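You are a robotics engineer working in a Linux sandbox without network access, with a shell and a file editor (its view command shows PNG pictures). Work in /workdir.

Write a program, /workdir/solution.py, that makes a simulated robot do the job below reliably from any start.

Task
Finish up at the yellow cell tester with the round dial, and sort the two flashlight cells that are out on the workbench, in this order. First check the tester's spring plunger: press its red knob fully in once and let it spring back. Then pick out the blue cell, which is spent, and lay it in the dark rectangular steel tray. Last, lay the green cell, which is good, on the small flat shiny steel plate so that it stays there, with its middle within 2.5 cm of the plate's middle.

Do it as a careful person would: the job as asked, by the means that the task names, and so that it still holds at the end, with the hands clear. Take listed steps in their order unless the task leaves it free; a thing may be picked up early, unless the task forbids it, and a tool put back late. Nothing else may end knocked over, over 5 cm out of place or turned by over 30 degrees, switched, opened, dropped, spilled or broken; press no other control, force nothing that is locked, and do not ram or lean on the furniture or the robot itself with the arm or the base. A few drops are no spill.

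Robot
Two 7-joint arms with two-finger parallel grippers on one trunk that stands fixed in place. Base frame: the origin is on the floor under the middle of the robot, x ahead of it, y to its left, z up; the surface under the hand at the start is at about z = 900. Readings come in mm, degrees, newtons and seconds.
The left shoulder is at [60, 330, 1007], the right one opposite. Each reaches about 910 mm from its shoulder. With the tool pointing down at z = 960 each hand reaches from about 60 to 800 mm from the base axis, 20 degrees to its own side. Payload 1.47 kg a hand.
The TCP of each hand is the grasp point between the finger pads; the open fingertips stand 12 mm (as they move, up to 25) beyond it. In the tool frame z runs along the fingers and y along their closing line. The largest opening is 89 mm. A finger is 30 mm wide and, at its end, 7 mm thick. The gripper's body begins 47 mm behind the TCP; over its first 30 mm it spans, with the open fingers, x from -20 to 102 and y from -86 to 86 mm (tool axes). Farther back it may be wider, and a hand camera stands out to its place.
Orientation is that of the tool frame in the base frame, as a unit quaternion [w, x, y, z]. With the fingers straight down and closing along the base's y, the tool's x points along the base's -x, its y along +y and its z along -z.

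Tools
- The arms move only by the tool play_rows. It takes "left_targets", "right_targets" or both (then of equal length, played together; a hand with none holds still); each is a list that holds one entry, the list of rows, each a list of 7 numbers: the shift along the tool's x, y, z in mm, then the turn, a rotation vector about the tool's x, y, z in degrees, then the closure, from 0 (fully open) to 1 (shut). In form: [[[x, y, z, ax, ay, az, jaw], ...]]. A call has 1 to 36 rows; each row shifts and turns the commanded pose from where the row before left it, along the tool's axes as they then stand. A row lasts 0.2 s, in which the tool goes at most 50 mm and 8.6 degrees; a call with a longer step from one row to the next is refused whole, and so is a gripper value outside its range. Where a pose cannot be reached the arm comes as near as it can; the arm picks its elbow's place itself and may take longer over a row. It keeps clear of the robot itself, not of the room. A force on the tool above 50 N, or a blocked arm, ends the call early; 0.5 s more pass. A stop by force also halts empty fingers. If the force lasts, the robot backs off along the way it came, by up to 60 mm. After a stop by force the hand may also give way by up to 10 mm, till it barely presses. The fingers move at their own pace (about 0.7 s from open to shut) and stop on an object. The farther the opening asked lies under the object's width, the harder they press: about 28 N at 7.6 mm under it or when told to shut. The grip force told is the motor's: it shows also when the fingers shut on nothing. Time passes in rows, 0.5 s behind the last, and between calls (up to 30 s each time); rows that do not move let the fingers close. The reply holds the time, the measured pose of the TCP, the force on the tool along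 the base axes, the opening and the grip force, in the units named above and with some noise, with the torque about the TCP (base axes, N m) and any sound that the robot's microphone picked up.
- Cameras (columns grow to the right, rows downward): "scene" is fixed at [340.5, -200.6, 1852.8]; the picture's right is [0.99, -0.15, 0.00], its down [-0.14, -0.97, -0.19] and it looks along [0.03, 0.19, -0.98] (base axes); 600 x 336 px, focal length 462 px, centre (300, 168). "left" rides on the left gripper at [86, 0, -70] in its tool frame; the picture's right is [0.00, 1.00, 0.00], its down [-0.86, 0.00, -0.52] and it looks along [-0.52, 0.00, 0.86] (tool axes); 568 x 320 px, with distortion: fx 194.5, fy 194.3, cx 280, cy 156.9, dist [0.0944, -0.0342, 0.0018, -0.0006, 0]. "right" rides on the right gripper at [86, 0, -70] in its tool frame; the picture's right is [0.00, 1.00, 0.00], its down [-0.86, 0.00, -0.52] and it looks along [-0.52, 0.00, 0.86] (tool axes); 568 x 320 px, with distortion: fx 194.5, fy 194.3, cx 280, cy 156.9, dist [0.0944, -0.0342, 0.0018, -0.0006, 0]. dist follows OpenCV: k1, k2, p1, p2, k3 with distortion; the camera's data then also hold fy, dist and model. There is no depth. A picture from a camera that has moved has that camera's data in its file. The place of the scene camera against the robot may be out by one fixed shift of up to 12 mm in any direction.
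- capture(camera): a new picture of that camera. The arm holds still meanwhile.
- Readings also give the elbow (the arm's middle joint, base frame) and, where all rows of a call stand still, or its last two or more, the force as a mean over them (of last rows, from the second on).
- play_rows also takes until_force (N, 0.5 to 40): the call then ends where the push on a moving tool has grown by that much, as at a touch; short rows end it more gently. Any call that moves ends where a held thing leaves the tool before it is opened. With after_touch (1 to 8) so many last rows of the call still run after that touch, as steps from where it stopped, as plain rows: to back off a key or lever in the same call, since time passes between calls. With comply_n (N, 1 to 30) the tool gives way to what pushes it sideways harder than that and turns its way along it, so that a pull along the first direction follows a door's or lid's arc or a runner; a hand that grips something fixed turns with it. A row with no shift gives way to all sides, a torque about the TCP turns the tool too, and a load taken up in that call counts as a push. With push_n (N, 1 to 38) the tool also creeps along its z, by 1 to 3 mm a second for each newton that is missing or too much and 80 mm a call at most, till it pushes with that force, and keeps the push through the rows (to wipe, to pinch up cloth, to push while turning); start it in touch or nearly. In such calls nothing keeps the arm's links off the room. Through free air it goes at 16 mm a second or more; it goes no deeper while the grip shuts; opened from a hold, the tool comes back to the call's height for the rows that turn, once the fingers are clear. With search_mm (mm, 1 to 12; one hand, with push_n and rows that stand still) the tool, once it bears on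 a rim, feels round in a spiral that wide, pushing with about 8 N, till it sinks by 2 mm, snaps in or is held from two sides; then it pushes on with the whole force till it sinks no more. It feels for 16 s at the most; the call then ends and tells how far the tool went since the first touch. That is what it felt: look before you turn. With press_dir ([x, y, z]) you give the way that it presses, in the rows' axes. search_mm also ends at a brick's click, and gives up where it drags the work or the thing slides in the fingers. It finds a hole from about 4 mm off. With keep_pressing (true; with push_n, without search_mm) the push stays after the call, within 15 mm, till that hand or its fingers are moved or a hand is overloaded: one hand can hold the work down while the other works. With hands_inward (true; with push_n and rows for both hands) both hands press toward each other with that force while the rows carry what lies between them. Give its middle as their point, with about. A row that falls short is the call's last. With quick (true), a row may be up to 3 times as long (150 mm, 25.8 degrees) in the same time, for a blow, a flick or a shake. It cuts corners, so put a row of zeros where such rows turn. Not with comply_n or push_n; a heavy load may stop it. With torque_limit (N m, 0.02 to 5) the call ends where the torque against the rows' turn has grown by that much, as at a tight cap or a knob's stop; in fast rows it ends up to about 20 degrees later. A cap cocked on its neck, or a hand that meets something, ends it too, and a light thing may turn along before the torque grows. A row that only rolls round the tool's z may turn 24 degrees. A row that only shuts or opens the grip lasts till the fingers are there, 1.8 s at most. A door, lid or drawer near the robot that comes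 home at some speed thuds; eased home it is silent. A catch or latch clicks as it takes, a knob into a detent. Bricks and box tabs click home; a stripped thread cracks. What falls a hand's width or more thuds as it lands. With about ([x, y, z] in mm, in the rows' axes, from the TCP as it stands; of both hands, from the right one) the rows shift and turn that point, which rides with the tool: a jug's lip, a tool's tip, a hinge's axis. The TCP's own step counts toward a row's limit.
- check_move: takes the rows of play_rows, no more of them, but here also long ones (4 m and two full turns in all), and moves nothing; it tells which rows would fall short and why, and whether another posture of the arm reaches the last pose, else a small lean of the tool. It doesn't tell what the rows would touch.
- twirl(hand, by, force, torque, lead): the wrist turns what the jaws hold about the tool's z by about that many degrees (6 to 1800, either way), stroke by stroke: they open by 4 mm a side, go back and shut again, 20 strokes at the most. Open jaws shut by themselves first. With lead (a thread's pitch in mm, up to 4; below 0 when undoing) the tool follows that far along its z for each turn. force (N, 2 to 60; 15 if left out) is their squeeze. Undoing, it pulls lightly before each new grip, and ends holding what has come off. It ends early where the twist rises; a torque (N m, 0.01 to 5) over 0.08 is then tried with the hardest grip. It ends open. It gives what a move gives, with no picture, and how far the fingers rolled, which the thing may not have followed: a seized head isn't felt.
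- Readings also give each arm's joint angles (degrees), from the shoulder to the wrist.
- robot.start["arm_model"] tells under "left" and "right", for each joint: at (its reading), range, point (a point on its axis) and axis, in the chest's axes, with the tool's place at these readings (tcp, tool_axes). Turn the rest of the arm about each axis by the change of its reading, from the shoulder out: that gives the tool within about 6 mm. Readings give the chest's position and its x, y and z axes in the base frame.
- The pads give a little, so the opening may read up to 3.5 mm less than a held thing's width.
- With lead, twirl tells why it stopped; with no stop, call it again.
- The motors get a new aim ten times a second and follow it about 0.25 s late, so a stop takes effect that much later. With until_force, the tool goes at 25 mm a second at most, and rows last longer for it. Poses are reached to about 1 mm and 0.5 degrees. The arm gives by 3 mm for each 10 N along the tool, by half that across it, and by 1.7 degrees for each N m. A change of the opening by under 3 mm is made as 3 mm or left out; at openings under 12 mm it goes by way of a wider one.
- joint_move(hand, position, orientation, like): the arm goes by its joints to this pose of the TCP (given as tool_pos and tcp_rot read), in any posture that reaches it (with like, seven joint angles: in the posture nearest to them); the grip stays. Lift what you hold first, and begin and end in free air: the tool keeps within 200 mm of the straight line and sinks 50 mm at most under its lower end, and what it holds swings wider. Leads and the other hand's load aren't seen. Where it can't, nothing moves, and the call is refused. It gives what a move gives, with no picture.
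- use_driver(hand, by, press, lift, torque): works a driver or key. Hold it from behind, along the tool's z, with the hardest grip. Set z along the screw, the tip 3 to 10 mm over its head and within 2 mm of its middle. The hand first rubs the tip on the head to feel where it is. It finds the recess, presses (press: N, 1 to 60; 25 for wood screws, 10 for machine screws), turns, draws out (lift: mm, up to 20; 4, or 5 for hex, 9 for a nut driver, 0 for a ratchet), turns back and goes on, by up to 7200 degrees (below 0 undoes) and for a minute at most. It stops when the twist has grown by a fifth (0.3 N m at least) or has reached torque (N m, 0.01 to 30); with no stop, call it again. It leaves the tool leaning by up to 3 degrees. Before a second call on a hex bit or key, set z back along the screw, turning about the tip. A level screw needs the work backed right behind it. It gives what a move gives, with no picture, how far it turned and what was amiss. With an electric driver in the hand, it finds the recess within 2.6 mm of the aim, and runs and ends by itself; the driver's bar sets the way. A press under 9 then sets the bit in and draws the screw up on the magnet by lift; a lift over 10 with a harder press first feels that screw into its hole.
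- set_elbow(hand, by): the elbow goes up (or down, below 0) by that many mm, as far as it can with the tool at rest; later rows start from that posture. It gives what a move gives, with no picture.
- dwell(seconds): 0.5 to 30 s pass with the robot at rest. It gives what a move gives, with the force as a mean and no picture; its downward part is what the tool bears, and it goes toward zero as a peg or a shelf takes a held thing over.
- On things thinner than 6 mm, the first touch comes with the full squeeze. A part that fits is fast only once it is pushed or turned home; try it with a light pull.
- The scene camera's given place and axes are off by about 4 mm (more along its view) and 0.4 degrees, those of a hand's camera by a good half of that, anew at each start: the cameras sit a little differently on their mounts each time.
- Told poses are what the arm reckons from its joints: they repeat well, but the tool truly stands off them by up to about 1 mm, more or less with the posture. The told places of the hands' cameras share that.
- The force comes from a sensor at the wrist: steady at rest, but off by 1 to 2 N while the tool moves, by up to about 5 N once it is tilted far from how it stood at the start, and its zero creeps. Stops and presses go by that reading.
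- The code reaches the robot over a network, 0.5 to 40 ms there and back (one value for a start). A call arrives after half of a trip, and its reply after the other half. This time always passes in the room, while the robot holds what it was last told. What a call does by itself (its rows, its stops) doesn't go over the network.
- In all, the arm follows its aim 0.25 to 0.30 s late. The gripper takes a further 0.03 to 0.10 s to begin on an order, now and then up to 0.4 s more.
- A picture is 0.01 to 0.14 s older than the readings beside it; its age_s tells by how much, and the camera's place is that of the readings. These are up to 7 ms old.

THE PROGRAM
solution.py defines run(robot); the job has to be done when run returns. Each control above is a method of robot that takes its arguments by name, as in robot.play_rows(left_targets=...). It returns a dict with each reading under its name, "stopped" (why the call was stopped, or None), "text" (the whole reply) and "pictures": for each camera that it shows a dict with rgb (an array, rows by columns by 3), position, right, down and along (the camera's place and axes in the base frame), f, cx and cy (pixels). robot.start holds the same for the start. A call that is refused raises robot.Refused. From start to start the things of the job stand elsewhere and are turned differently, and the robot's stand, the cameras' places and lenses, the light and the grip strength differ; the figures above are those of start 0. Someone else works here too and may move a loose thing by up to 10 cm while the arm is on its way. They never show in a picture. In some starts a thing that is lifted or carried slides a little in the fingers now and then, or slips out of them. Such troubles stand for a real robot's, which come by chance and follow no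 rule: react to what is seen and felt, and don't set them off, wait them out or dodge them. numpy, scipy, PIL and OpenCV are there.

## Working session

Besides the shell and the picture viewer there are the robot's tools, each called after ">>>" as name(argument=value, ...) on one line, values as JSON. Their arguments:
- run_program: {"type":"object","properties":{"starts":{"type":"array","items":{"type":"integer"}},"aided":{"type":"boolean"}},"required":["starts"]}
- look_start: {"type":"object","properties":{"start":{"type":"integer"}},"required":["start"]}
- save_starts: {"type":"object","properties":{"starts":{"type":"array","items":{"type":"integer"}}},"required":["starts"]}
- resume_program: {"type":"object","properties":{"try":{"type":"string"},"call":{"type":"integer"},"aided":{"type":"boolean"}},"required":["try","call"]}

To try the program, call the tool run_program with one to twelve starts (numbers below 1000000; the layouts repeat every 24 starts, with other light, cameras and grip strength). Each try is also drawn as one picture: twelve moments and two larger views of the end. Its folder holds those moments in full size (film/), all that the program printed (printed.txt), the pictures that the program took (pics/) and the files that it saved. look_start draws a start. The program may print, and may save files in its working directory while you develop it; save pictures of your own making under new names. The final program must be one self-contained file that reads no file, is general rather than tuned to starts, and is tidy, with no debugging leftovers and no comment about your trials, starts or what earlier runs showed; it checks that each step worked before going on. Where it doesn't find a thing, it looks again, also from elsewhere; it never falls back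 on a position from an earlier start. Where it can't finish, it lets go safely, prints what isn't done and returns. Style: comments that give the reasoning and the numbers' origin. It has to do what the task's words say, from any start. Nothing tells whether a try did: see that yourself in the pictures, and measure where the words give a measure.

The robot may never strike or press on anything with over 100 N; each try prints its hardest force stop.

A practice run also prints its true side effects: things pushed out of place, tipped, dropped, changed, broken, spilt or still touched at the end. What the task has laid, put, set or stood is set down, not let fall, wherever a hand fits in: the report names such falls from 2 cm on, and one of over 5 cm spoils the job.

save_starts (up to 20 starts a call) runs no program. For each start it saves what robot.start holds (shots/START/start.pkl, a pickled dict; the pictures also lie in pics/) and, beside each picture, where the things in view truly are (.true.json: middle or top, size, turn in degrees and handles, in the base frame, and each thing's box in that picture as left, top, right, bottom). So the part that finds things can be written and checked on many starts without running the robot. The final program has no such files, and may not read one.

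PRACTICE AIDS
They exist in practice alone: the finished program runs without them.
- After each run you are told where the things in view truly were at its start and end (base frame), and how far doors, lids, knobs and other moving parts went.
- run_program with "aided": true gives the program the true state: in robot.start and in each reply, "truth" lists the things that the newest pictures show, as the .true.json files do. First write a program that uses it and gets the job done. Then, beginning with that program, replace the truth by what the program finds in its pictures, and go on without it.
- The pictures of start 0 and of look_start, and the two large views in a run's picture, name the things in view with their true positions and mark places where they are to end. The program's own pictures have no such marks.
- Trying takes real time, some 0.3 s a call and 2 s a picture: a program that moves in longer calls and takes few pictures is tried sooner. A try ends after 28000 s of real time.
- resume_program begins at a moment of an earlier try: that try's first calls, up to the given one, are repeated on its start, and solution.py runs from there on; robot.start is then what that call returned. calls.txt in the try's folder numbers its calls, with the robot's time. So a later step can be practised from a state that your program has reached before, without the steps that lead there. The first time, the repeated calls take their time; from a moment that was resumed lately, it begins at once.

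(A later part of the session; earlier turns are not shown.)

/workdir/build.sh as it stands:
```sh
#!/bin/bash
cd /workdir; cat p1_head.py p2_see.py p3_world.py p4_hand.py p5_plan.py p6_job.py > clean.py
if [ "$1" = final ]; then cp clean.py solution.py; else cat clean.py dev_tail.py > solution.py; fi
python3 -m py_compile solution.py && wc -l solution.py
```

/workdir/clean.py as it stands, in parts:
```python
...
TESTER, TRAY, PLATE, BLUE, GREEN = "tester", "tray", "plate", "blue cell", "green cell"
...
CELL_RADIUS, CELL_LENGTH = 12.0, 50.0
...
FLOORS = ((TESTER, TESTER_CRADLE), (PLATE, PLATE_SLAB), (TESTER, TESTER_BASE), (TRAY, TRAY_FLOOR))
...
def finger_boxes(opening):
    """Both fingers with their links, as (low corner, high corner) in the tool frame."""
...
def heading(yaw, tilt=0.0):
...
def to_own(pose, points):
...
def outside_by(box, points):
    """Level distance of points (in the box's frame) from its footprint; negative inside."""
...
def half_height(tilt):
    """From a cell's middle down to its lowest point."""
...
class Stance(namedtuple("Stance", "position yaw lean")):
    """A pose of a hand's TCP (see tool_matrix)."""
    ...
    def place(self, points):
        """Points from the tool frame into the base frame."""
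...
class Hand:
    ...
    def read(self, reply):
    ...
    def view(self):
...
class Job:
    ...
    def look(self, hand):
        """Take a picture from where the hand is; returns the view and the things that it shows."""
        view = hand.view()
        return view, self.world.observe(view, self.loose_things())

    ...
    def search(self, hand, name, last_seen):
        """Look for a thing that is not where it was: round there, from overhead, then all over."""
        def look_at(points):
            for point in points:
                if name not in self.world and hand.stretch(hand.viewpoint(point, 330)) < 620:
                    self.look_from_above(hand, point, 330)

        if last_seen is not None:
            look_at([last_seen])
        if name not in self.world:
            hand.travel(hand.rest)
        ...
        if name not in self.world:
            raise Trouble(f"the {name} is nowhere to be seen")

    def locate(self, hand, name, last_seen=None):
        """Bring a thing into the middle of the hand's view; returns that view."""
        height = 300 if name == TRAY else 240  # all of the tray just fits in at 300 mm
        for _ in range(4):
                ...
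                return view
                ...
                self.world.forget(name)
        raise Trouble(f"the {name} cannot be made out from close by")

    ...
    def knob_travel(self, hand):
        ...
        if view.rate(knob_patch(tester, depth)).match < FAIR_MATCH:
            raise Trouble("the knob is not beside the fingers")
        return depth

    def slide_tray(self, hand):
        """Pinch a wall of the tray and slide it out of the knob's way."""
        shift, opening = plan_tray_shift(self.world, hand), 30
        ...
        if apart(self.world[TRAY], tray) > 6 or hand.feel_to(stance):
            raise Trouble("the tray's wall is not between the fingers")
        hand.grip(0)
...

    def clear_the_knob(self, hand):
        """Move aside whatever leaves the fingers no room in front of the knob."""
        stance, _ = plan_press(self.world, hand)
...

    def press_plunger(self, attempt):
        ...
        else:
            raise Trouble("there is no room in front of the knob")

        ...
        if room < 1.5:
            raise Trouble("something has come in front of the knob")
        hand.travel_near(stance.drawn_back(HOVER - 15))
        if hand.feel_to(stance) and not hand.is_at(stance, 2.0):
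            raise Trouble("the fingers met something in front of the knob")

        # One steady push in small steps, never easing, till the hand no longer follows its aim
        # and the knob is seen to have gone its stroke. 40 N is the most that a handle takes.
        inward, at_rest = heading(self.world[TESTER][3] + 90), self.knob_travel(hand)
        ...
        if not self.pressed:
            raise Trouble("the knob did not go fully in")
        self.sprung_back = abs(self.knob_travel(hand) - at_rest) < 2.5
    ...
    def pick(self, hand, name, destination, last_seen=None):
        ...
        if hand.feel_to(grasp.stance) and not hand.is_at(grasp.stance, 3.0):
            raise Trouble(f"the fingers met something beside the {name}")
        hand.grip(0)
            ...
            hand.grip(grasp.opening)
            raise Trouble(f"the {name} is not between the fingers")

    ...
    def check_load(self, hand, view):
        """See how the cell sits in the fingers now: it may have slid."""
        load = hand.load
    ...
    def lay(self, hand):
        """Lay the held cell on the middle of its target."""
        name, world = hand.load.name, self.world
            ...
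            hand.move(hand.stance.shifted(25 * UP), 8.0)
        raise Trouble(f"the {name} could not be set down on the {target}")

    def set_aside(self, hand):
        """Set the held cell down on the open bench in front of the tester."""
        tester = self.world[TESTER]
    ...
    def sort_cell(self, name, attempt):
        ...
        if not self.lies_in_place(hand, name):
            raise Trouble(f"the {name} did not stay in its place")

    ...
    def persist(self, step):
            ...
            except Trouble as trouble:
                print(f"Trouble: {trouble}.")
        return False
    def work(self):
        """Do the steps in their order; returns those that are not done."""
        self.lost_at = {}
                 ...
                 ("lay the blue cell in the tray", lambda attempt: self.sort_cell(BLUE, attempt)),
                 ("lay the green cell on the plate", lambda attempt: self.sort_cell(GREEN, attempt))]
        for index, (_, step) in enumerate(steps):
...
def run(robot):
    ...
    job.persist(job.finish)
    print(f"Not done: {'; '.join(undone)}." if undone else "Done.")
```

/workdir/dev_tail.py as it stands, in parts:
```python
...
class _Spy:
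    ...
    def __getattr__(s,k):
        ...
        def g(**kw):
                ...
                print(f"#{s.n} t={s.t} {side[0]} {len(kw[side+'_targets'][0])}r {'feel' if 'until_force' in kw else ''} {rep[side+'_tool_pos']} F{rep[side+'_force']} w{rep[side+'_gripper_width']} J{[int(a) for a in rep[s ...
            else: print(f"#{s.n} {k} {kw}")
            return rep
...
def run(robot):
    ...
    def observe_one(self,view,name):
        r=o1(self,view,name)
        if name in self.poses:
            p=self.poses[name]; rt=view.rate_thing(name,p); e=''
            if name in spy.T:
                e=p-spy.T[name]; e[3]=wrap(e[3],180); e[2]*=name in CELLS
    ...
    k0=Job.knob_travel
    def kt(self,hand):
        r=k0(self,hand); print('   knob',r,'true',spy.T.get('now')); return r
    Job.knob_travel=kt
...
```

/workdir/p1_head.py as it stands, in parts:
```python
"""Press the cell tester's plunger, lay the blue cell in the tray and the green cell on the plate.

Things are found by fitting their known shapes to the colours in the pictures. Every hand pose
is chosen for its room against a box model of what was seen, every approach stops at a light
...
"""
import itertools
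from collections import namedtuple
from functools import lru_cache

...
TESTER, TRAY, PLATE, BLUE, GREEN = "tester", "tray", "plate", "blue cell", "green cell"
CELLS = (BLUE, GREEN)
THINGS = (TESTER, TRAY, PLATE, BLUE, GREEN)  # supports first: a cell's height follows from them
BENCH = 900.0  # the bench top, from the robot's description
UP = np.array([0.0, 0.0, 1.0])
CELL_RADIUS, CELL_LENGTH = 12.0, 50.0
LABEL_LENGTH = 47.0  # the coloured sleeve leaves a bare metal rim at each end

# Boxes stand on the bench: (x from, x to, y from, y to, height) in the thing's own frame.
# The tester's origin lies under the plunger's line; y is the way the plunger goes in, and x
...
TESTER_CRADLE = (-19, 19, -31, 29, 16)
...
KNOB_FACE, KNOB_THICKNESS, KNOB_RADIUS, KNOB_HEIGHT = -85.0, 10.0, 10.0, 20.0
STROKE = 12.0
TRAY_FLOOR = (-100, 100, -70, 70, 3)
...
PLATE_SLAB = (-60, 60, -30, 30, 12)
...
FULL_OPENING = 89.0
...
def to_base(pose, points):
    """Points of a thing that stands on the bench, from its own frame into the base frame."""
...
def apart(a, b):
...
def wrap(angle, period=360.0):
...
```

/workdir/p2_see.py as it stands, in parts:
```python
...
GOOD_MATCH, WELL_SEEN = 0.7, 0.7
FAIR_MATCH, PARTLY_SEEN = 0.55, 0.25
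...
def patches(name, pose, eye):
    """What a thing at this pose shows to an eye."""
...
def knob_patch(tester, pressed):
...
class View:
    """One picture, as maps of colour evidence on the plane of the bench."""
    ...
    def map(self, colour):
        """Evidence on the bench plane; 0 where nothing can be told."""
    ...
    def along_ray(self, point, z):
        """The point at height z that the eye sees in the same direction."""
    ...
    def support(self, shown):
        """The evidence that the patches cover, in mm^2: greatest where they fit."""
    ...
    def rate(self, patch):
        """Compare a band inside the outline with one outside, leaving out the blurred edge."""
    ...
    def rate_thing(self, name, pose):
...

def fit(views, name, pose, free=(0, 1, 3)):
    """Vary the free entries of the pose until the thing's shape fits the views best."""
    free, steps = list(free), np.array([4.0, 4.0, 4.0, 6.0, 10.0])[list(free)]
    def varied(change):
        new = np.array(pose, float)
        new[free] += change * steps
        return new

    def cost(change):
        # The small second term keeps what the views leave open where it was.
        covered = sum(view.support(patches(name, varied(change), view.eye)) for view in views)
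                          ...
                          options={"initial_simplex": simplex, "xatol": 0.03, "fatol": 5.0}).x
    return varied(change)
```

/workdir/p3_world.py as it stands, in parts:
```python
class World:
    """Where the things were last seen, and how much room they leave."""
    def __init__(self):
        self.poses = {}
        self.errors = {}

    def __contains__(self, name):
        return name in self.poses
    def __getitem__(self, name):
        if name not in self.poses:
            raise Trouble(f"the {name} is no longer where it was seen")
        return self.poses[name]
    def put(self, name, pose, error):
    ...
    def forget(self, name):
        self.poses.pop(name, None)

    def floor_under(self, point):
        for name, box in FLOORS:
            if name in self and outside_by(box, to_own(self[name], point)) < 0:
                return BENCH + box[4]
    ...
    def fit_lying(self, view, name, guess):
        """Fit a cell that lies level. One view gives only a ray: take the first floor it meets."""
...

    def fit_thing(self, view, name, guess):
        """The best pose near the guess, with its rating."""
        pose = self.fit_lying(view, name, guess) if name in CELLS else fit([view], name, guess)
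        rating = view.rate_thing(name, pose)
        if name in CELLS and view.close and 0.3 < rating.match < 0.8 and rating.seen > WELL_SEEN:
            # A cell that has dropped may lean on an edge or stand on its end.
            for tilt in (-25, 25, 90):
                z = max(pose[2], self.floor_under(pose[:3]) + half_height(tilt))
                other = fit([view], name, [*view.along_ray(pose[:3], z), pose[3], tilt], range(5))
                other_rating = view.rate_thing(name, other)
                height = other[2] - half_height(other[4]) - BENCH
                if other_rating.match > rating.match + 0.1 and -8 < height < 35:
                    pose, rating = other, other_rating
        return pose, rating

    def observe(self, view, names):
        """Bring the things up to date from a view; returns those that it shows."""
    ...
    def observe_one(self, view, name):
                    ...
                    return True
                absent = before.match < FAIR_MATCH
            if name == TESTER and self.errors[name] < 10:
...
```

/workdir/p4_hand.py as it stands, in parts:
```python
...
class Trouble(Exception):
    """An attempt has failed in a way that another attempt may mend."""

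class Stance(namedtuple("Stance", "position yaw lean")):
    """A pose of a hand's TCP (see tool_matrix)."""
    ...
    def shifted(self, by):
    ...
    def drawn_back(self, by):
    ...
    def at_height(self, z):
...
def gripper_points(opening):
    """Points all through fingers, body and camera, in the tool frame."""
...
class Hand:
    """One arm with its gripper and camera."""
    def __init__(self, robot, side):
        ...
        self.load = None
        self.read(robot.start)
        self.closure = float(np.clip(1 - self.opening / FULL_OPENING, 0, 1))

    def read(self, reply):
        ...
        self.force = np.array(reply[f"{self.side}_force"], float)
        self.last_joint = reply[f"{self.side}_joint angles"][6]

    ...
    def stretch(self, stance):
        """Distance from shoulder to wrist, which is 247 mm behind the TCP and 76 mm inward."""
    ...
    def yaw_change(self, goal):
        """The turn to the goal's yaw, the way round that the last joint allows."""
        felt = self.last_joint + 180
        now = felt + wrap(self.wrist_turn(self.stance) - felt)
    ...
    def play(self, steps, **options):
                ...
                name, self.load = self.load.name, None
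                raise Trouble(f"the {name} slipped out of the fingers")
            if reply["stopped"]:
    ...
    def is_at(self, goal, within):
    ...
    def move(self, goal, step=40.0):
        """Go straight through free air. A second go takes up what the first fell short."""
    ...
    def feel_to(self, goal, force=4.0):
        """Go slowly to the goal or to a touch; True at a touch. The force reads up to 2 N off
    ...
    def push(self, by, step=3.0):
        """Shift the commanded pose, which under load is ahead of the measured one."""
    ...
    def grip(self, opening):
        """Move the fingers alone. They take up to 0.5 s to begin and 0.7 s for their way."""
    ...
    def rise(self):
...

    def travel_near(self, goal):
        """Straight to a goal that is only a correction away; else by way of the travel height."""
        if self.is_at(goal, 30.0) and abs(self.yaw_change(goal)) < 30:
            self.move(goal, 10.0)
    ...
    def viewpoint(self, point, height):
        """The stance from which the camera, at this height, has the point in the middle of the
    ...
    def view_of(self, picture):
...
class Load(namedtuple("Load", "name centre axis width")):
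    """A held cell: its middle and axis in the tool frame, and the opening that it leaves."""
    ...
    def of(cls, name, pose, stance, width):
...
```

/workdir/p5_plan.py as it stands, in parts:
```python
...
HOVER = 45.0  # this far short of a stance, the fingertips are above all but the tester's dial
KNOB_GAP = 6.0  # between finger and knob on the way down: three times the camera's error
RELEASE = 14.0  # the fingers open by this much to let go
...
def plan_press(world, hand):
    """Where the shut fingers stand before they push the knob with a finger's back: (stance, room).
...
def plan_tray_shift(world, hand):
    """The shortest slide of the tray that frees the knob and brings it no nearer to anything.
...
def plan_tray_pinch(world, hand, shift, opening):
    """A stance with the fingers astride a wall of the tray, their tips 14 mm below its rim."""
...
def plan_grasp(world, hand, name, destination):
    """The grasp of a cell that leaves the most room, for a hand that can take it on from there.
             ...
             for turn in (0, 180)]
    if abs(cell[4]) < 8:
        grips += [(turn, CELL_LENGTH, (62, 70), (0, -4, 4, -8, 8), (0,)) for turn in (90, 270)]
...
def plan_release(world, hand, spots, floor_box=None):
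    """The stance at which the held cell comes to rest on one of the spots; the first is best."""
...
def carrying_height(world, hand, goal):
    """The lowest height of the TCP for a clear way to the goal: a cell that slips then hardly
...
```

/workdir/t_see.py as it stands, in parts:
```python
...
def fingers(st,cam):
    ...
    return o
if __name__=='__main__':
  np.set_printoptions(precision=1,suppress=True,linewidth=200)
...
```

```bash
cd /workdir && python3 - <<'E'
import re
s=open('p2_see.py').read()
s=s.replace('''def fit(views, name, pose, free=(0, 1, 3)):
    """Vary the free entries of the pose until the thing's shape fits the views best."""''','''def fit(views, name, pose, free=(0, 1, 3), floor=None):
    """Vary the free entries of the pose until the thing's shape fits the views best. Given the
    height of a floor, a cell is kept with its lowest point on it."""''')
s=s.replace('''        new[free] += change * steps
        return new
''','''        new[free] += change * steps
        if floor is not None:
            new[2] = floor + half_height(new[4])
        return new
''')
open('p2_see.py','w').write(s)
s=open('p3_world.py').read()
s=s.replace('''    def floor_under(self, point):
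        for name, box in FLOORS:
            if name in self and outside_by(box, to_own(self[name], point)) < 0:''','''    def floor_under(self, point, floors=FLOORS):
        for name, box in floors:
            if name in self and outside_by(box, to_own(self[name], point)) < 0:''')
s=s.replace('''    def fit_thing(self''','''    def fit_leaning(self, view, name, guess, tilt):
        """Fit a cell that stands, or leans on an edge, with its low end on a floor. The cradle is
        no floor for that: it is two rails, and an end drops between them."""
        pose, floor = np.array([*guess[:4], tilt]), None
        for _ in range(2):
            low_end = pose[:3] - np.sign(pose[4]) * CELL_LENGTH / 3 * heading(pose[3], pose[4])
            if floor != self.floor_under(low_end, FLOORS[1:]):
                floor = self.floor_under(low_end, FLOORS[1:])
                pose[:3] = view.along_ray(pose[:3], floor + half_height(pose[4]))
                pose = fit([view], name, pose, (0, 1, 3, 4), floor)
        return pose

    def fit_thing(self''',1)
open('p3_world.py','w').write(s)
E
./build.sh; cat > t_log.py <<'E'
import sys,pickle,itertools,numpy as np
np.set_printoptions(precision=1,suppress=True,linewidth=200)
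from clean import *
def views(run):
    for L in pickle.load(open(run+'/log.pkl','rb')):
        st=Stance(*L['stance'])
        v=View(L['pic'],[st.place(list(itertools.product(*zip(low, high)))) for low, high in finger_boxes(L['opening'])])
        yield L,st,v
if __name__=='__main__':
  for L,st,v in views(sys.argv[1]):
    T=L['T']; name=BLUE
    if name not in T: continue
    w=World()
    for k in (TESTER,TRAY,PLATE):
        if k in T: w.put(k,T[k],3)
    t=T[name].copy(); t[4]*=-1
    r=v.rate_thing(name,t)
    if r.seen<0.25: continue
    print(L['n'],'eye',v.eye,'true',t,f'm{r.match:.2f} s{r.seen:.2f} sup{v.support(patches(name,t,v.eye)):.0f}')
    lv=w.fit_lying(v,name,t)
    for lab,p in [('level',lv)]+[(str(k),w.fit_leaning(v,name,lv,k)) for k in (-22,22,90)]:
        r=v.rate_thing(name,p)
        print('     ',lab,p,f'm{r.match:.2f} s{r.seen:.2f} sup{v.support(patches(name,p,v.eye)):.0f}')
E
python3 t_log.py runs/006_start0 | head -120
```

```text
1327 solution.py
0 eye [ 257.9 -188.3 1229. ] true [ 572.  -60.  928. -180.   -0.] m0.86 s1.00 sup896
      level [ 568.1  -61.4  928.  -177.4    0. ] m0.97 s1.00 sup1034
      -22 [ 579.3  -56.9  917.6 -177.8    1.3] m0.99 s1.00 sup1060
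      22 [ 579.3  -56.9  917.5 -177.8    1.2] m0.99 s1.00 sup1060
      90 [582.  -62.3 932.6 -90.4  69.6] m0.86 s1.00 sup886
5 eye [ 488.4  -65.4 1141.3] true [ 572.  -60.  928. -180.   -0.] m1.00 s1.00 sup1239
      level [ 572.2  -60.7  928.  -179.9    0. ] m1.00 s1.00 sup1285
      -22 [ 576.5  -60.9  918.5 -179.9   -3.4] m1.00 s1.00 sup1308
      22 [ 576.5  -60.9  918.4 -180.    -3.3] m1.00 s1.00 sup1308
      90 [ 576.7  -60.8  931.1 -180.3  135.5] m0.96 s1.00 sup1208
8 eye [ 494.  -166.3 1051.6] true [ 572.  -60.  928. -180.   -0.] m0.72 s1.00 sup1339
      level [ 570.7  -62.   928.  -174.8    0. ] m0.83 s1.00 sup1466
      -22 [ 578.3  -53.5  918.  -181.3   -2.3] m0.90 s1.00 sup1634
      22 [ 578.2  -53.5  918.  -181.2   -2.3] m0.90 s1.00 sup1634
      90 [ 566.3  -56.1  932.6 -148.4   70. ] m0.84 s1.00 sup835
11 eye [ 494.4 -166.3 1005.5] true [ 572.  -60.  928. -180.   -0.] m0.57 s1.00 sup1458
      level [ 569.7  -63.6  928.  -174.2    0. ] m0.74 s1.00 sup1828
      -22 [ 581.8  -49.7  918.2 -184.4   -2.9] m0.90 s1.00 sup2092
      22 [ 581.8  -49.8  918.3 -184.6   -3. ] m0.90 s1.00 sup2092
      90 [ 567.9  -57.1  932.6 -136.2   58.5] m0.68 s1.00 sup963
18 eye [ 494.8 -146.  1006.2] true [ 572.  -60.  928. -180.   -0.] m0.63 s1.00 sup1323
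      level [ 569.8  -63.2  928.  -174.3    0. ] m0.76 s1.00 sup1539
      -22 [ 581.7  -51.6  918.2 -183.7   -2.9] m0.94 s1.00 sup1874
      22 [ 581.8  -51.6  918.2 -183.7   -2.9] m0.94 s1.00 sup1874
      90 [ 570.   -56.8  932.7 -144.5   61.4] m0.70 s1.00 sup781
20 eye [ 494.8 -165.5 1006.4] true [ 572.  -60.  928. -180.   -0.] m0.57 s1.00 sup1533
      level [ 570.3  -63.4  928.  -174.8    0. ] m0.74 s1.00 sup1849
      -22 [ 582.2  -49.5  918.5 -185.3   -3.4] m0.92 s1.00 sup2118
      22 [ 582.1  -49.3  918.4 -185.1   -3.2] m0.92 s1.00 sup2118
      90 [ 568.1  -56.5  932.6 -136.6   58.5] m0.69 s1.00 sup952
25 eye [ 484.3  -66.2 1141.5] true [ 572.  -60.  928. -180.   -0.] m1.00 s1.00 sup1262
      level [ 572.2  -60.6  928.  -179.9    0. ] m1.00 s1.00 sup1281
      -22 [ 576.5  -60.1  918.5 -180.1   -3.6] m1.00 s1.00 sup1303
      22 [ 576.5  -60.   918.5 -180.1   -3.5] m1.00 s1.00 sup1303
      90 [ 577.1  -60.5  931.5 -181.1  132.5] m0.98 s1.00 sup1207
28 eye [ 467.9  -62.7 1058.7] true [ 572.  -60.  928. -180.   -0.] m0.92 s1.00 sup1144
      level [ 571.7  -60.1  928.  -178.8    0. ] m0.92 s1.00 sup1156
      -22 [ 580.6  -59.7  917.8 -179.2   -1.9] m0.94 s1.00 sup1210
      22 [ 580.6  -59.7  917.8 -179.3   -1.9] m0.94 s1.00 sup1210
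      90 [ 582.6  -60.2  931.3 -186.7   97.4] m0.80 s1.00 sup917
37 eye [ 420.4  -71.1 1229.6] true [ 572.  -62.  926. -179.  -22.] m0.57 s1.00 sup207
      level [ 572.2  -63.   928.  -179.5    0. ] m0.60 s1.00 sup359
      -22 [ 570.6  -63.1  926.  -178.4   23.6] m0.99 s1.00 sup723
      22 [ 570.6  -63.1  926.  -178.4   23.6] m0.99 s1.00 sup723
      90 [ 583.4  -62.2  932.  -177.2  102.3] m0.90 s1.00 sup604
39 eye [ 488.2  -68.3 1140.6] true [ 572.  -62.  926. -179.  -22.] m0.63 s1.00 sup375
      level [ 573.4  -62.8  928.  -180.3    0. ] m0.62 s1.00 sup479
      -22 [ 570.8  -63.   926.5 -178.8   25. ] m1.00 s1.00 sup871
      22 [ 570.9  -63.   926.5 -178.9   25.1] m1.00 s1.00 sup871
      90 [ 582.3  -62.8  932.6 -180.3  109.5] m0.89 s1.00 sup710
42 eye [ 447.9  -67.7 1043.8] true [ 572.  -62.  926. -179.  -22.] m0.16 s1.00 sup-1375
      level [ 570.5  -62.1  928.  -178.7    0. ] m0.21 s1.00 sup-768
      -22 [ 568.5  -62.6  926.7 -176.8   25.9] m0.95 s1.00 sup347
      22 [ 568.6  -62.   926.6 -177.    25.7] m0.96 s1.00 sup348
      90 [ 581.6  -62.2  930.9 -176.5   43.2] m-0.10 s0.00 sup-28
46 eye [ 266.7 -125.3 1200.2] true [ 572.  -62.  926. -179.  -22.] m0.22 s1.00 sup-929
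      level [ 569.9  -65.2  928.  -174.8    0. ] m0.31 s1.00 sup-407
      -22 [ 572.1  -64.2  926.3 -175.2   24.5] m0.95 s1.00 sup292
      22 [ 572.2  -64.2  926.2 -175.2   24.3] m0.94 s1.00 sup292
      90 [ 593.1  -60.2  932.3 -179.1   54.7] m0.88 s1.00 sup247
48 eye [ 440.7  -32.6 1139.9] true [ 572.  -62.  926. -179.  -22.] m0.54 s1.00 sup62
      level [ 574.9  -62.9  928.  -180.1    0. ] m0.55 s1.00 sup301
      -22 [ 574.5  -63.2  925.8 -180.    22.9] m1.00 s1.00 sup774
      22 [ 574.5  -63.3  925.7 -180.    22.8] m1.00 s1.00 sup774
      90 [ 589.3  -64.   930.  -180.1   90.1] m0.85 s1.00 sup589
51 eye [ 433.5  -64.6 1024.4] true [ 572.  -62.  926. -179.  -22.] m0.03 s1.00 sup-2672
      level [ 569.1  -62.8  928.  -178.4    0. ] m0.06 s1.00 sup-1671
      -22 [ 562.   -62.9  930.  -180.    38.8] m-0.06 s0.00 sup-28
      22 [ 572.8  -61.7  927.2 -177.9   27.6] m0.95 s1.00 sup14
      90 [ 571.5  -48.4  929.8 -175.7   37.8] m-0.08 s0.00 sup-25
57 eye [ 418.4  -72.5 1230.8] true [ 572.  -62.  926. -179.  -22.] m0.56 s1.00 sup177
      level [ 572.2  -63.2  928.  -179.7    0. ] m0.61 s1.00 sup343
      -22 [ 570.4  -63.3  926.  -178.5   23.7] m1.00 s1.00 sup715
      22 [ 570.4  -63.3  926.  -178.5   23.7] m1.00 s1.00 sup715
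      90 [ 583.3  -62.2  931.9 -172.7  101.5] m0.90 s1.00 sup592
59 eye [ 495.6  -66.1 1140.5] true [ 572.  -62.  926. -179.  -22.] m0.67 s1.00 sup470
      level [ 574.   -62.6  928.  -180.1    0. ] m0.67 s1.00 sup544
      -22 [ 571.6  -62.8  926.1 -179.7   23.9] m1.00 s1.00 sup892
      22 [ 571.8  -62.8  926.  -179.6   23.7] m1.00 s1.00 sup892
      90 [ 581.9  -62.3  932.7 -178.9  113.5] m0.91 s1.00 sup744
63 eye [ 490.5  -66.5 1140.5] true [ 572.  -62.  926. -179.  -22.] m0.64 s1.00 sup400
      level [ 573.5  -62.6  928.  -179.9    0. ] m0.62 s1.00 sup485
      -22 [ 571.1  -62.7  926.3 -178.9   24.5] m1.00 s1.00 sup869
      22 [ 571.   -62.7  926.3 -178.8   24.7] m1.00 s1.00 sup869
      90 [ 581.9  -63.9  932.7 -193.8  111.8] m0.88 s1.00 sup712
66 eye [ 268.4 -125.6 1199. ] true [ 572.  -62.  926. -179.  -22.] m0.22 s1.00 sup-884
      level [ 569.9  -64.1  928.  -176.3    0. ] m0.33 s1.00 sup-376
      -22 [ 573.3  -63.4  926.1 -175.3   23.9] m0.96 s1.00 sup323
      22 [ 573.1  -63.4  926.2 -175.2   24.1] m0.98 s1.00 sup323
      90 [ 592.3  -57.5  932.2 -186.2   52.6] m0.84 s1.00 sup235
68 eye [ 442.1  -32.5 1140.4] true [ 572.  -62.  926. -179.  -22.] m0.54 s1.00 sup77
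      level [ 573.9  -63.   928.  -180.1    0. ] m0.56 s1.00 sup311
      -22 [ 573.9  -63.   925.8 -179.4   22.8] m1.00 s1.00 sup779
      22 [ 573.8  -63.   925.8 -179.5   22.9] m1.00 s1.00 sup779
      90 [ 588.7  -64.   930.1 -180.1   90.4] m0.84 s1.00 sup586
71 eye [ 451.6  -65.1 1043.5] true [ 572.  -62.  926. -179.  -22.] m0.19 s1.00 sup-1245
      level [ 569.   -62.1  928.  -178.6    0. ] m0.27 s1.00 sup-660
      -22 [ 574.7  -61.6  926.2 -178.1   24.3] m0.98 s1.00 sup409
      22 [ 574.4  -61.6  926.3 -178.    24.5] m0.98 s1.00 sup409
      90 [ 596.1  -58.2  932.4 -186.4   55.7] m0.83 s1.00 sup254
77 eye [ 491.2  -68.2 1140.6] true [ 572.  -62.  926. -179.  -22.] m0.64 s1.00 sup391
      level [ 576.5  -62.7  928.  -179.4    0. ] m0.66 s1.00 sup482
      -22 [ 571.4  -63.   926.1 -179.    24. ] m0.99 s1.00 sup857
      22 [ 571.4  -62.9  926.1 -178.9   23.9] m0.99 s1.00 sup857
      90 [ 581.9  -64.5  932.7 -195.6  112.9] m0.86 s1.00 sup697
80 eye [ 430.8  -67.4 1019.5] true [ 572.  -62.  926. -179.  -22.] m0.01 s1.00 sup-2986
      level [ 569.1  -62.1  928.  -178.7    0. ] m0.02 s1.00 sup-1851
      -22 [ 563.8  -62.   928.3 -175.5   31.4] m-0.03 s0.00 sup-28
      22 [ 569.4  -61.4  927.7 -176.4   29.3] m-0.05 s0.00 sup-32
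      90 [ 567.5  -53.8  929.3 -178.5   35.5] m-0.04 s0.00 sup-27
85 eye [ 416.3  -73.1 1229.4] true [ 572.  -62.  926. -179.  -22.] m0.56 s1.00 sup164
      level [ 572.   -62.6  928.  -180.1    0. ] m0.59 s1.00 sup323
      -22 [ 570.3  -63.1  926.  -177.9   23.6] m1.00 s1.00 sup704
      22 [ 570.2  -63.1  926.  -177.9   23.7] m1.00 s1.00 sup704
      90 [ 583.7  -62.4  931.8 -179.6  101. ] m0.88 s1.00 sup586
89 eye [ 484.3  -60.4 1139.7] true [ 572.  -62.  926. -179.  -22.] m0.63 s1.00 sup374
      level [ 573.2  -62.7  928.  -179.8    0. ] m0.62 s1.00 sup485
      -22 [ 571.5  -62.7  926.  -179.    23.6] m1.00 s1.00 sup872
      22 [ 571.5  -62.7  926.  -179.    23.7] m0.99 s1.00 sup872
      90 [ 582.4  -63.8  932.5 -187.3  108.7] m0.85 s1.00 sup694
```

```bash
cd /workdir && python3 - <<'E'
s=open('p3_world.py').read()
a=s.index('    def fit_thing(self'); b=s.index('    def observe(self')
s=s[:a]+'''    def fit_thing(self, view, name, guess):
        """The best pose near the guess, with its rating."""
        pose = self.fit_lying(view, name, guess) if name in CELLS else fit([view], name, guess)
        rating = view.rate_thing(name, pose)
        if name in CELLS and view.close and rating.match < 0.85:
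            # A cell that has dropped may lean on an edge or stand on its end. Such a shape has
            # more freedom to fit, so it has to be clearly better.
            level, to_beat = pose, max(rating.match + 0.15, 0.8)
            for start, tilt in ((guess, guess[4]), (level, -22.0), (level, 22.0), (level, 90.0)):
                other = self.fit_leaning(view, name, start, tilt) if tilt else level
                other_rating = view.rate_thing(name, other)
                if abs(other[4]) > LEVEL and other_rating.match > to_beat and other_rating.seen > WELL_SEEN:
                    pose, rating, to_beat = other, other_rating, other_rating.match + 0.03
        return pose, rating

'''+s[b:]
s=s.replace('''                absent = before.match < FAIR_MATCH''','''                absent = before.match < FAIR_MATCH''')
open('p3_world.py','w').write(s)

s=open('p2_see.py').read()
s=s.replace('''    return varied(change)
''','''    pose = varied(change)
    if abs(wrap(pose[4])) > 90:  # past upright, it is the same cell turned round
        pose[3:] = pose[3] + 180, wrap(180 - pose[4])
    return pose
''')
open('p2_see.py','w').write(s)

s=open('p1_head.py').read()
s=s.replace('''LABEL_LENGTH = 47.0  # the coloured sleeve leaves a bare metal rim at each end
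''','''LABEL_LENGTH = 47.0  # the coloured sleeve leaves a bare metal rim at each end
LEVEL = 8.0  # a cell's tilt is seen to about 4 degrees: within twice that it counts as level
''')
open('p1_head.py','w').write(s)

s=open('p5_plan.py').read()
s=s.replace("if abs(cell[4]) < 8:","if abs(cell[4]) < LEVEL:")
open('p5_plan.py','w').write(s)

s=open('p4_hand.py').read()
s=s.replace('''        self.read(robot.start)
''','''        self.read(robot.start)
        self.first_joints = self.joints
''')
s=s.replace('''        self.last_joint = reply[f"{self.side}_joint angles"][6]''','''        self.joints = [float(angle) for angle in reply[f"{self.side}_joint angles"]]''')
s=s.replace("felt = self.last_joint + 180","felt = self.joints[6] + 180")
s=s.replace('''    def travel_near(self''','''    def has_wandered(self):
        """The arm picks its elbow's place itself. Over many moves the upper arm's twist (the third
        joint) can wander off from its usual 0 to 60 degrees, and take the others to their stops."""
        return abs(self.joints[2]) > 70

    def retire(self):
        """Go to the resting place, out of the other arm's and the scene camera's way."""
        if not self.is_at(self.rest, 5.0):
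            self.travel(self.rest)
        if self.has_wandered() and not self.load:
            x, y, z, w = map(float, Rotation.from_matrix(self.rest.axes).as_quat())
            with contextlib.suppress(self.robot.Refused):  # then the arm carries on as it is
                self.read(self.robot.joint_move(hand=self.side, position=self.rest.position.tolist(),
                                                orientation=[w, x, y, z], like=self.first_joints))

    def travel_near(self''')
open('p4_hand.py','w').write(s)
s=open('p1_head.py').read()
s=s.replace("import itertools\n","import contextlib\nimport itertools\n")
open('p1_head.py','w').write(s)
E
cat > p6_job.py <<'E'
# --------------------------------------------------------------------------------------------
# The job
# --------------------------------------------------------------------------------------------

ATTEMPTS = 9
TARGET_OF = {BLUE: (TRAY, TRAY_FLOOR), GREEN: (PLATE, PLATE_SLAB)}
# Of the 25 mm allowed on the plate, 10 are kept for the error of measuring; a cell that could
# not be laid better than that is accepted with the 4 mm that a close picture may be off.
CENTRED, JUST_CENTRED = 15.0, 21.0


class Job:
    def __init__(self, robot):
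        self.robot = robot
        self.hands = Hand(robot, "left"), Hand(robot, "right")
        self.world = World()
        self.pressed = False
        self.laid = set()  # cells that were set down in their place, rather than fell there

    # ---- looking ----

    def loose_things(self):
        held = [hand.load.name for hand in self.hands if hand.load]
        return [name for name in THINGS if name not in held]

    def look(self, hand):
        """Take a picture from where the hand is; returns the view and the things that it shows."""
        view = hand.view()
        return view, self.world.observe(view, self.loose_things())

    def first_look(self):
        pictures = self.robot.start["pictures"]
        self.world.observe(View(pictures["scene"]), THINGS)
        for hand in self.hands:
            self.world.observe(hand.view_of(pictures[hand.side]), THINGS)

    def overhead_view(self):
        for hand in self.hands:
            hand.retire()
        return View(self.robot.capture(camera="scene")["pictures"]["scene"])

    def look_from_above(self, hand, point, height):
        hand.travel(hand.viewpoint(point, height), None if hand.load else FULL_OPENING)
        return self.look(hand)

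    def search(self, hand, name):
        """Look for a thing that is not where it was: round there, from overhead, then all over."""
        def look_at(points):
            for point in points:
                if name not in self.world and hand.stretch(hand.viewpoint(point, 330)) < 620:
                    self.look_from_above(hand, point, 330)

        if name in self.world.lost_at:
            look_at([self.world.lost_at[name]])
        if name not in self.world:
            self.world.observe(self.overhead_view(), [name])
        # At 330 mm the camera has a field of about 250 by 600 mm clear of the fingers.
        look_at([(x, y * hand.sign) for y, xs in ((0, (330, 500, 670)), (330, (670, 500, 330)),
                                                 (-200, (330, 500))) for x in xs])
        if name not in self.world:
            raise Trouble(f"the {name} is nowhere to be seen")

    def locate(self, hand, name):
        """Bring a thing into the middle of the hand's view; returns that view."""
        height = 300 if name == TRAY else 240  # all of the tray just fits in at 300 mm
        for _ in range(4):
            if name not in self.world:
                self.search(hand, name)
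            aim = self.world[name]
            view, shown = self.look_from_above(hand, aim, height)
            if name in shown and apart(self.world[name], aim) < 50:
                return view
            if name not in shown:
                self.world.forget(name)
        raise Trouble(f"the {name} cannot be made out from close by")

    def take_hand(self, points, attempt):
        """The hand on the side of these points (every third attempt, the other); the idle one rests."""
        on_left = sum(point[1] for point in points) > 0
        hand, idle = self.hands if on_left != (attempt % 3 == 2) else self.hands[::-1]
        idle.retire()
        return hand

    # ---- the plunger ----

    def knob_travel(self, view):
        """How far in the knob is seen to be; None if it does not show."""
        tester = self.world[TESTER]
        depths = np.arange(-8, STROKE + 8, 0.25)
        depth = depths[np.argmax([view.support([knob_patch(tester, d)]) for d in depths])]
        return depth if view.rate(knob_patch(tester, depth)).match > FAIR_MATCH else None

    def slide_tray(self, hand):
        """Pinch a wall of the tray and slide it out of the knob's way."""
        shift, opening = plan_tray_shift(self.world, hand), 30
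        stance = plan_tray_pinch(self.world, hand, shift, opening)
        tray = self.world[TRAY]
        hand.travel(stance.drawn_back(HOVER), opening)
        self.look(hand)
        if apart(self.world[TRAY], tray) > 6 or hand.feel_to(stance):
            raise Trouble("the tray's wall is not between the fingers")
        hand.grip(0)
        if hand.opening > 1.0:  # the wall is 3 mm thick
            hand.feel_to(hand.stance.shifted(shift), 10.0)  # the tray slides at about 1 N
            self.world.put(TRAY, tray + [*(hand.stance.position - stance.position)[:2], 0, 0, 0], 6.0)
        hand.grip(opening)

    def clear_the_knob(self, hand):
        """Move aside whatever leaves the fingers no room in front of the knob."""
        stance, _ = plan_press(self.world, hand)
        points = stance.place(gripper_points(0))
        for name in CELLS:
            if self.world.room(points, [other for other in THINGS if other != name]) < 3:
                self.pick(hand, name, self.world[name])
                self.set_aside(hand)
                return
        self.slide_tray(hand)

    def approach_knob(self, hand):
        """Bring the shut fingers down in front of the knob."""
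        for _ in range(3):
            self.locate(hand, TRAY)
            self.locate(hand, TESTER)
            stance, room = plan_press(self.world, hand)
            if room > 3:
                break
            self.clear_the_knob(hand)
        else:
            raise Trouble("there is no room in front of the knob")
        hand.travel(stance.drawn_back(HOVER), 0)
        self.look(hand)
        stance, room = plan_press(self.world, hand)
        if room < 1.5:
            raise Trouble("something has come in front of the knob")
        hand.travel_near(stance.drawn_back(HOVER - 15))
        if hand.feel_to(stance) and not hand.is_at(stance, 2.0):
            raise Trouble("the fingers met something in front of the knob")

    def push_knob(self, hand):
        """One steady push in small steps, never easing, till the hand no longer follows its aim
        and the knob has gone its stroke. 40 N is the most that a handle takes."""
        inward, at_rest = heading(self.world[TESTER][3] + 90), self.knob_travel(hand.view())
        if at_rest is None:
            raise Trouble("the knob is not beside the fingers")
        pushed, reached = 0.0, [hand.stance.position @ inward]
        try:
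            while not self.pressed and pushed < 60 and -hand.force @ inward < 42:
                step = 3.0 if pushed else KNOB_GAP + STROKE / 2
                pushed += step
                if hand.push(step * inward):
                    break
                reached.append(hand.stance.position @ inward)
                if len(reached) > 2 and reached[-1] - reached[-3] < 1.2:
                    seen = self.knob_travel(hand.view())
                    travel = reached[-1] - reached[0] - KNOB_GAP if seen is None else seen - at_rest
                    self.pressed = travel > STROKE - 2
        finally:
            hand.push(-pushed * inward)
        if not self.pressed:
            raise Trouble("the knob did not go fully in")

    def press_plunger(self, attempt):
        if TESTER not in self.world:
            self.search(self.take_hand([], attempt), TESTER)
        hand = self.take_hand([to_base(self.world[TESTER], [0, KNOB_FACE, KNOB_HEIGHT])], attempt)
        if self.pressed:  # once is all that is asked: only look again whether it is back
            view = self.locate(hand, TESTER)
        else:
            self.approach_knob(hand)
            self.push_knob(hand)
            view = hand.view()
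        travel = self.knob_travel(view)
        if travel is None or travel > STROKE / 3:
            raise Trouble("the knob is not seen to have sprung back")

    # ---- the cells ----

    def measure_cell(self, hand, name, destination):
        """Look at a cell from above, and again from over the grasp: a camera that is near its
        final pose has the least error there. Leaves the hand over the cell."""
        world = self.world
        first = self.locate(hand, name)
        before = world[name]
        grasp = plan_grasp(world, hand, name, destination)
        # Not far back along the fingers: from there a leaning cell would show only its bare end.
        hand.travel(grasp.stance.drawn_back(HOVER - 15).shifted(35 * UP), grasp.opening)
        second, shown = self.look(hand)
        if name not in shown or apart(world[name], before) > 15:
            raise Trouble(f"the {name} is no longer where it was seen")
        # One view has to assume what the cell lies on. Two tell its height, should that be wrong.
        free = fit([first, second], name, world[name], range(5))
        if abs(free[2] - world[name][2]) > 7:
            world.put(name, free, 3.0)

    def pick(self, hand, name, destination):
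        world = self.world
        self.measure_cell(hand, name, destination)
        grasp = plan_grasp(world, hand, name, destination)
        if abs(hand.opening - grasp.opening) > 3:
            hand.grip(grasp.opening)
        hand.travel_near(grasp.stance.drawn_back(HOVER - 15))
        if hand.feel_to(grasp.stance) and not hand.is_at(grasp.stance, 3.0):
            raise Trouble(f"the fingers met something beside the {name}")
        hand.grip(0)
        if not grasp.width - 5 < hand.opening < grasp.width + 4:
            hand.grip(grasp.opening)
            raise Trouble(f"the {name} is not between the fingers")

        # The closing fingers have centred the cell between them.
        load = Load.of(name, world[name], hand.stance, hand.opening)
        hand.load = load._replace(centre=load.centre * [1, 0, 1])
        self.laid.discard(name)
        world.forget(name)
        lifted = hand.stance.drawn_back(30)
        hand.move(lifted, 8.0)
        if outside_by(TESTER_CRADLE, to_own(world[TESTER], lifted.position)) < 25:
            hand.move(lifted.shifted(-35 * heading(world[TESTER][3])), 12.0)  # away from the dial

    def check_load(self, hand, view):
        """See how the cell sits in the fingers now: it may have slid."""
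        load = hand.load
        free = (0, 1, 2, 4) if load.width < 40 else (0, 1, 2)
        pose = fit([view], load.name, load.pose(hand.stance), free)
        seen = Load.of(load.name, pose, hand.stance, load.width)
        if view.rate_thing(load.name, pose).match > FAIR_MATCH:
            hand.load = seen._replace(centre=seen.centre * [1, 0, 1])

    def carry(self, hand, goal):
        z = carrying_height(self.world, hand, goal)
        if z > hand.stance.position[2] + 3:
            hand.move(hand.stance.at_height(z), 12.0)
        if hand.stance.position[2] > z + 20:
            hand.move(goal.at_height(hand.stance.position[2]), 20.0)
        hand.move(goal.at_height(z), 20.0)

    def let_go(self, hand):
        load, hand.load = hand.load, None
        self.world.put(load.name, load.pose(hand.stance), 8.0)
        hand.grip(load.width + RELEASE)
        hand.move(hand.stance.drawn_back(HOVER), 8.0)

    def lay(self, hand):
        """Lay the held cell on the middle of its target."""
        name, world = hand.load.name, self.world
        target, box = TARGET_OF[name]
        offsets = [(0, 0)] + ([(-35, 0), (35, 0), (0, -15), (0, 15)] if target == TRAY else [])

        def plan():
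            return plan_release(world, hand, [to_base(world[target], [*xy, box[4]]) for xy in offsets], box)

        for _ in range(5):
            if target not in world:
                self.locate(hand, target)
            self.carry(hand, plan())
            view, shown = self.look(hand)
            self.check_load(hand, view)
            if target not in shown:
                world.forget(target)
                continue
            stance, aimed_at = plan(), world[target]
            if apart(stance.position, hand.stance.position) > 15 or abs(hand.yaw_change(stance)) > 20:
                continue
            hand.move(stance.at_height(max(stance.position[2] + 20, hand.stance.position[2] - 10)), 12.0)
            # A touch at another height than expected is not the target's floor. The cell may
            # have slid down in the fingers on the way, so look at it again before judging.
            touched = hand.feel_to(stance.shifted(-8 * UP))
            view, shown = self.look(hand)
            self.check_load(hand, view)
            lowest = hand.stance.place(hand.load.points(hand.load.width))[:, 2].min()
            if (touched and target in shown and apart(world[target], aimed_at) < 8
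                    and abs(lowest - BENCH - box[4]) < 8):
                self.let_go(hand)
                self.laid.add(name)
                return
            hand.move(hand.stance.shifted(25 * UP), 8.0)
        raise Trouble(f"the {name} could not be set down on the {target}")

    def set_aside(self, hand):
        """Set the held cell down on the open bench in front of the tester."""
        tester = self.world[TESTER]
        spots = [to_base(tester, [x, y, 0]) for x in (-90, -130, -170) for y in range(-200, 201, 40)]
        spots.sort(key=lambda spot: apart(spot, hand.stance.position))
        stance = plan_release(self.world, hand, spots)
        self.carry(hand, stance)
        hand.feel_to(stance.shifted(-8 * UP))
        self.let_go(hand)

    def shows_in_place(self, view, name, within):
        """Whether a view shows the cell lying on its target. Both are measured in this one view,
        so that the camera's errors cancel."""
        target, box = TARGET_OF[name]
        if self.world.observe(view, self.loose_things()) < {name, target}:
            return False
        cell, place = (self.world.fit_thing(view, thing, self.world[thing])[0] for thing in (name, target))
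        if name == GREEN:
            inside = apart(cell, place) < within
        else:
            inside = outside_by(box, to_own(place, cell[:3])) < -CELL_RADIUS
        return inside and abs(cell[4]) < 2 * LEVEL

    def lies_in_place(self, hand, name, within):
        """Look whether the cell lies where it should, and still does two seconds later."""
        if not self.shows_in_place(self.locate(hand, TARGET_OF[name][0]), name, within):
            return False
        self.robot.dwell(seconds=2)
        return self.shows_in_place(hand.view(), name, within)

    def sort_cell(self, name, attempt):
        target, world = TARGET_OF[name][0], self.world
        places = [world.poses.get(thing, world.lost_at.get(thing)) for thing in (name, target)]
        hand = self.take_hand([place for place in places if place is not None], attempt)
        # A cell that fell into its place is picked up and laid down properly, if that can be done.
        late = attempt > ATTEMPTS // 2
        within = JUST_CENTRED if late else CENTRED
        if (name in self.laid or late) and self.lies_in_place(hand, name, within):
            return
        self.locate(hand, target)
        try:
            self.pick(hand, name, world[target])
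            self.lay(hand)
        except Slip:
            world.lost_at[name] = hand.stance.position
            raise
        if not self.lies_in_place(hand, name, within):
            raise Trouble(f"the {name} did not stay in its place")

    # ---- the whole ----

    def free_the_hands(self):
        for hand in self.hands:
            if hand.load:
                self.set_aside(hand)
            hand.rise()
            if hand.has_wandered():
                hand.retire()

    def persist(self, step):
        """Try a step, each time from free hands, till it works; False if it never does."""
        for attempt in range(ATTEMPTS):
            try:
                self.free_the_hands()
                step(attempt)
                return True
            except Trouble as trouble:
                print(f"Trouble: {trouble}.")
        return False

    def finish(self, attempt):
        """With the hands clear, see from overhead that the work still holds, and mend it if not."""
        view = self.overhead_view()
        for name in [name for name in CELLS if name in self.laid]:
            if not self.shows_in_place(view, name, JUST_CENTRED):
                self.sort_cell(name, attempt)
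        for hand in self.hands:
            hand.retire()

    def work(self):
        """Do the steps in their order; returns those that are not done."""
        self.first_look()
        steps = [("press the plunger and let it spring back", self.press_plunger),
                 ("lay the blue cell in the tray", partial(self.sort_cell, BLUE)),
                 ("lay the green cell on the plate", partial(self.sort_cell, GREEN)),
                 ("see with the hands clear that both cells stay in place", self.finish)]
        for index, (_, step) in enumerate(steps):
            if not self.persist(step):
                self.persist(lambda attempt: [hand.retire() for hand in self.hands])
                return [text for text, _ in steps[index:]]
        return []


def run(robot):
    undone = Job(robot).work()
    print(f"Not done: {'; '.join(undone)}." if undone else "Done.")
E
python3 - <<'E'
s=open('/workdir/p6_job.py').read()
s=s.replace("if self.world.observe(view, self.loose_things()) < {name, target}:","if not self.world.observe(view, self.loose_things()) >= {name, target}:")
open('/workdir/p6_job.py','w').write(s)
s=open('/workdir/p1_head.py').read()
s=s.replace("from functools import lru_cache","from functools import lru_cache, partial")
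open('/workdir/p1_head.py','w').write(s)
s=open('/workdir/p3_world.py').read()
s=s.replace('''        self.errors = {}
''','''        self.errors = {}
        self.lost_at = {}  # where to begin the search for a thing that has gone
''')
s=s.replace('''        self.poses.pop(name, None)
''','''        if name in self.poses:
            self.lost_at[name] = self.poses.pop(name)
''')
open('/workdir/p3_world.py','w').write(s)
s=open('/workdir/p4_hand.py').read()
s=s.replace('''class Stance(''','''class Slip(Trouble):
    """A held cell has left the fingers."""


class Stance(''',1)
s=s.replace('raise Trouble(f"the {name} slipped out','raise Slip(f"the {name} slipped out')
s=s.replace("if self.is_at(goal, 30.0) and abs(self.yaw_change(goal)) < 30:","if self.is_at(goal, 55.0) and abs(self.yaw_change(goal)) < 30:")
open('/workdir/p4_hand.py','w').write(s)
s=open('/workdir/dev_tail.py').read()
s=s.replace('''    def kt(self,hand):
        r=k0(self,hand);''','''    def kt(self,view):
        r=k0(self,view);''')
s=s.replace('''            else: print(f"#{s.n} {k} {kw}")''','''            else: print(f"#{s.n} {k} {kw}", rep['text'][:900] if k=='joint_move' else '')''')
open('/workdir/dev_tail.py','w').write(s)
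E
./build.sh
```

```text
1381 solution.py
```

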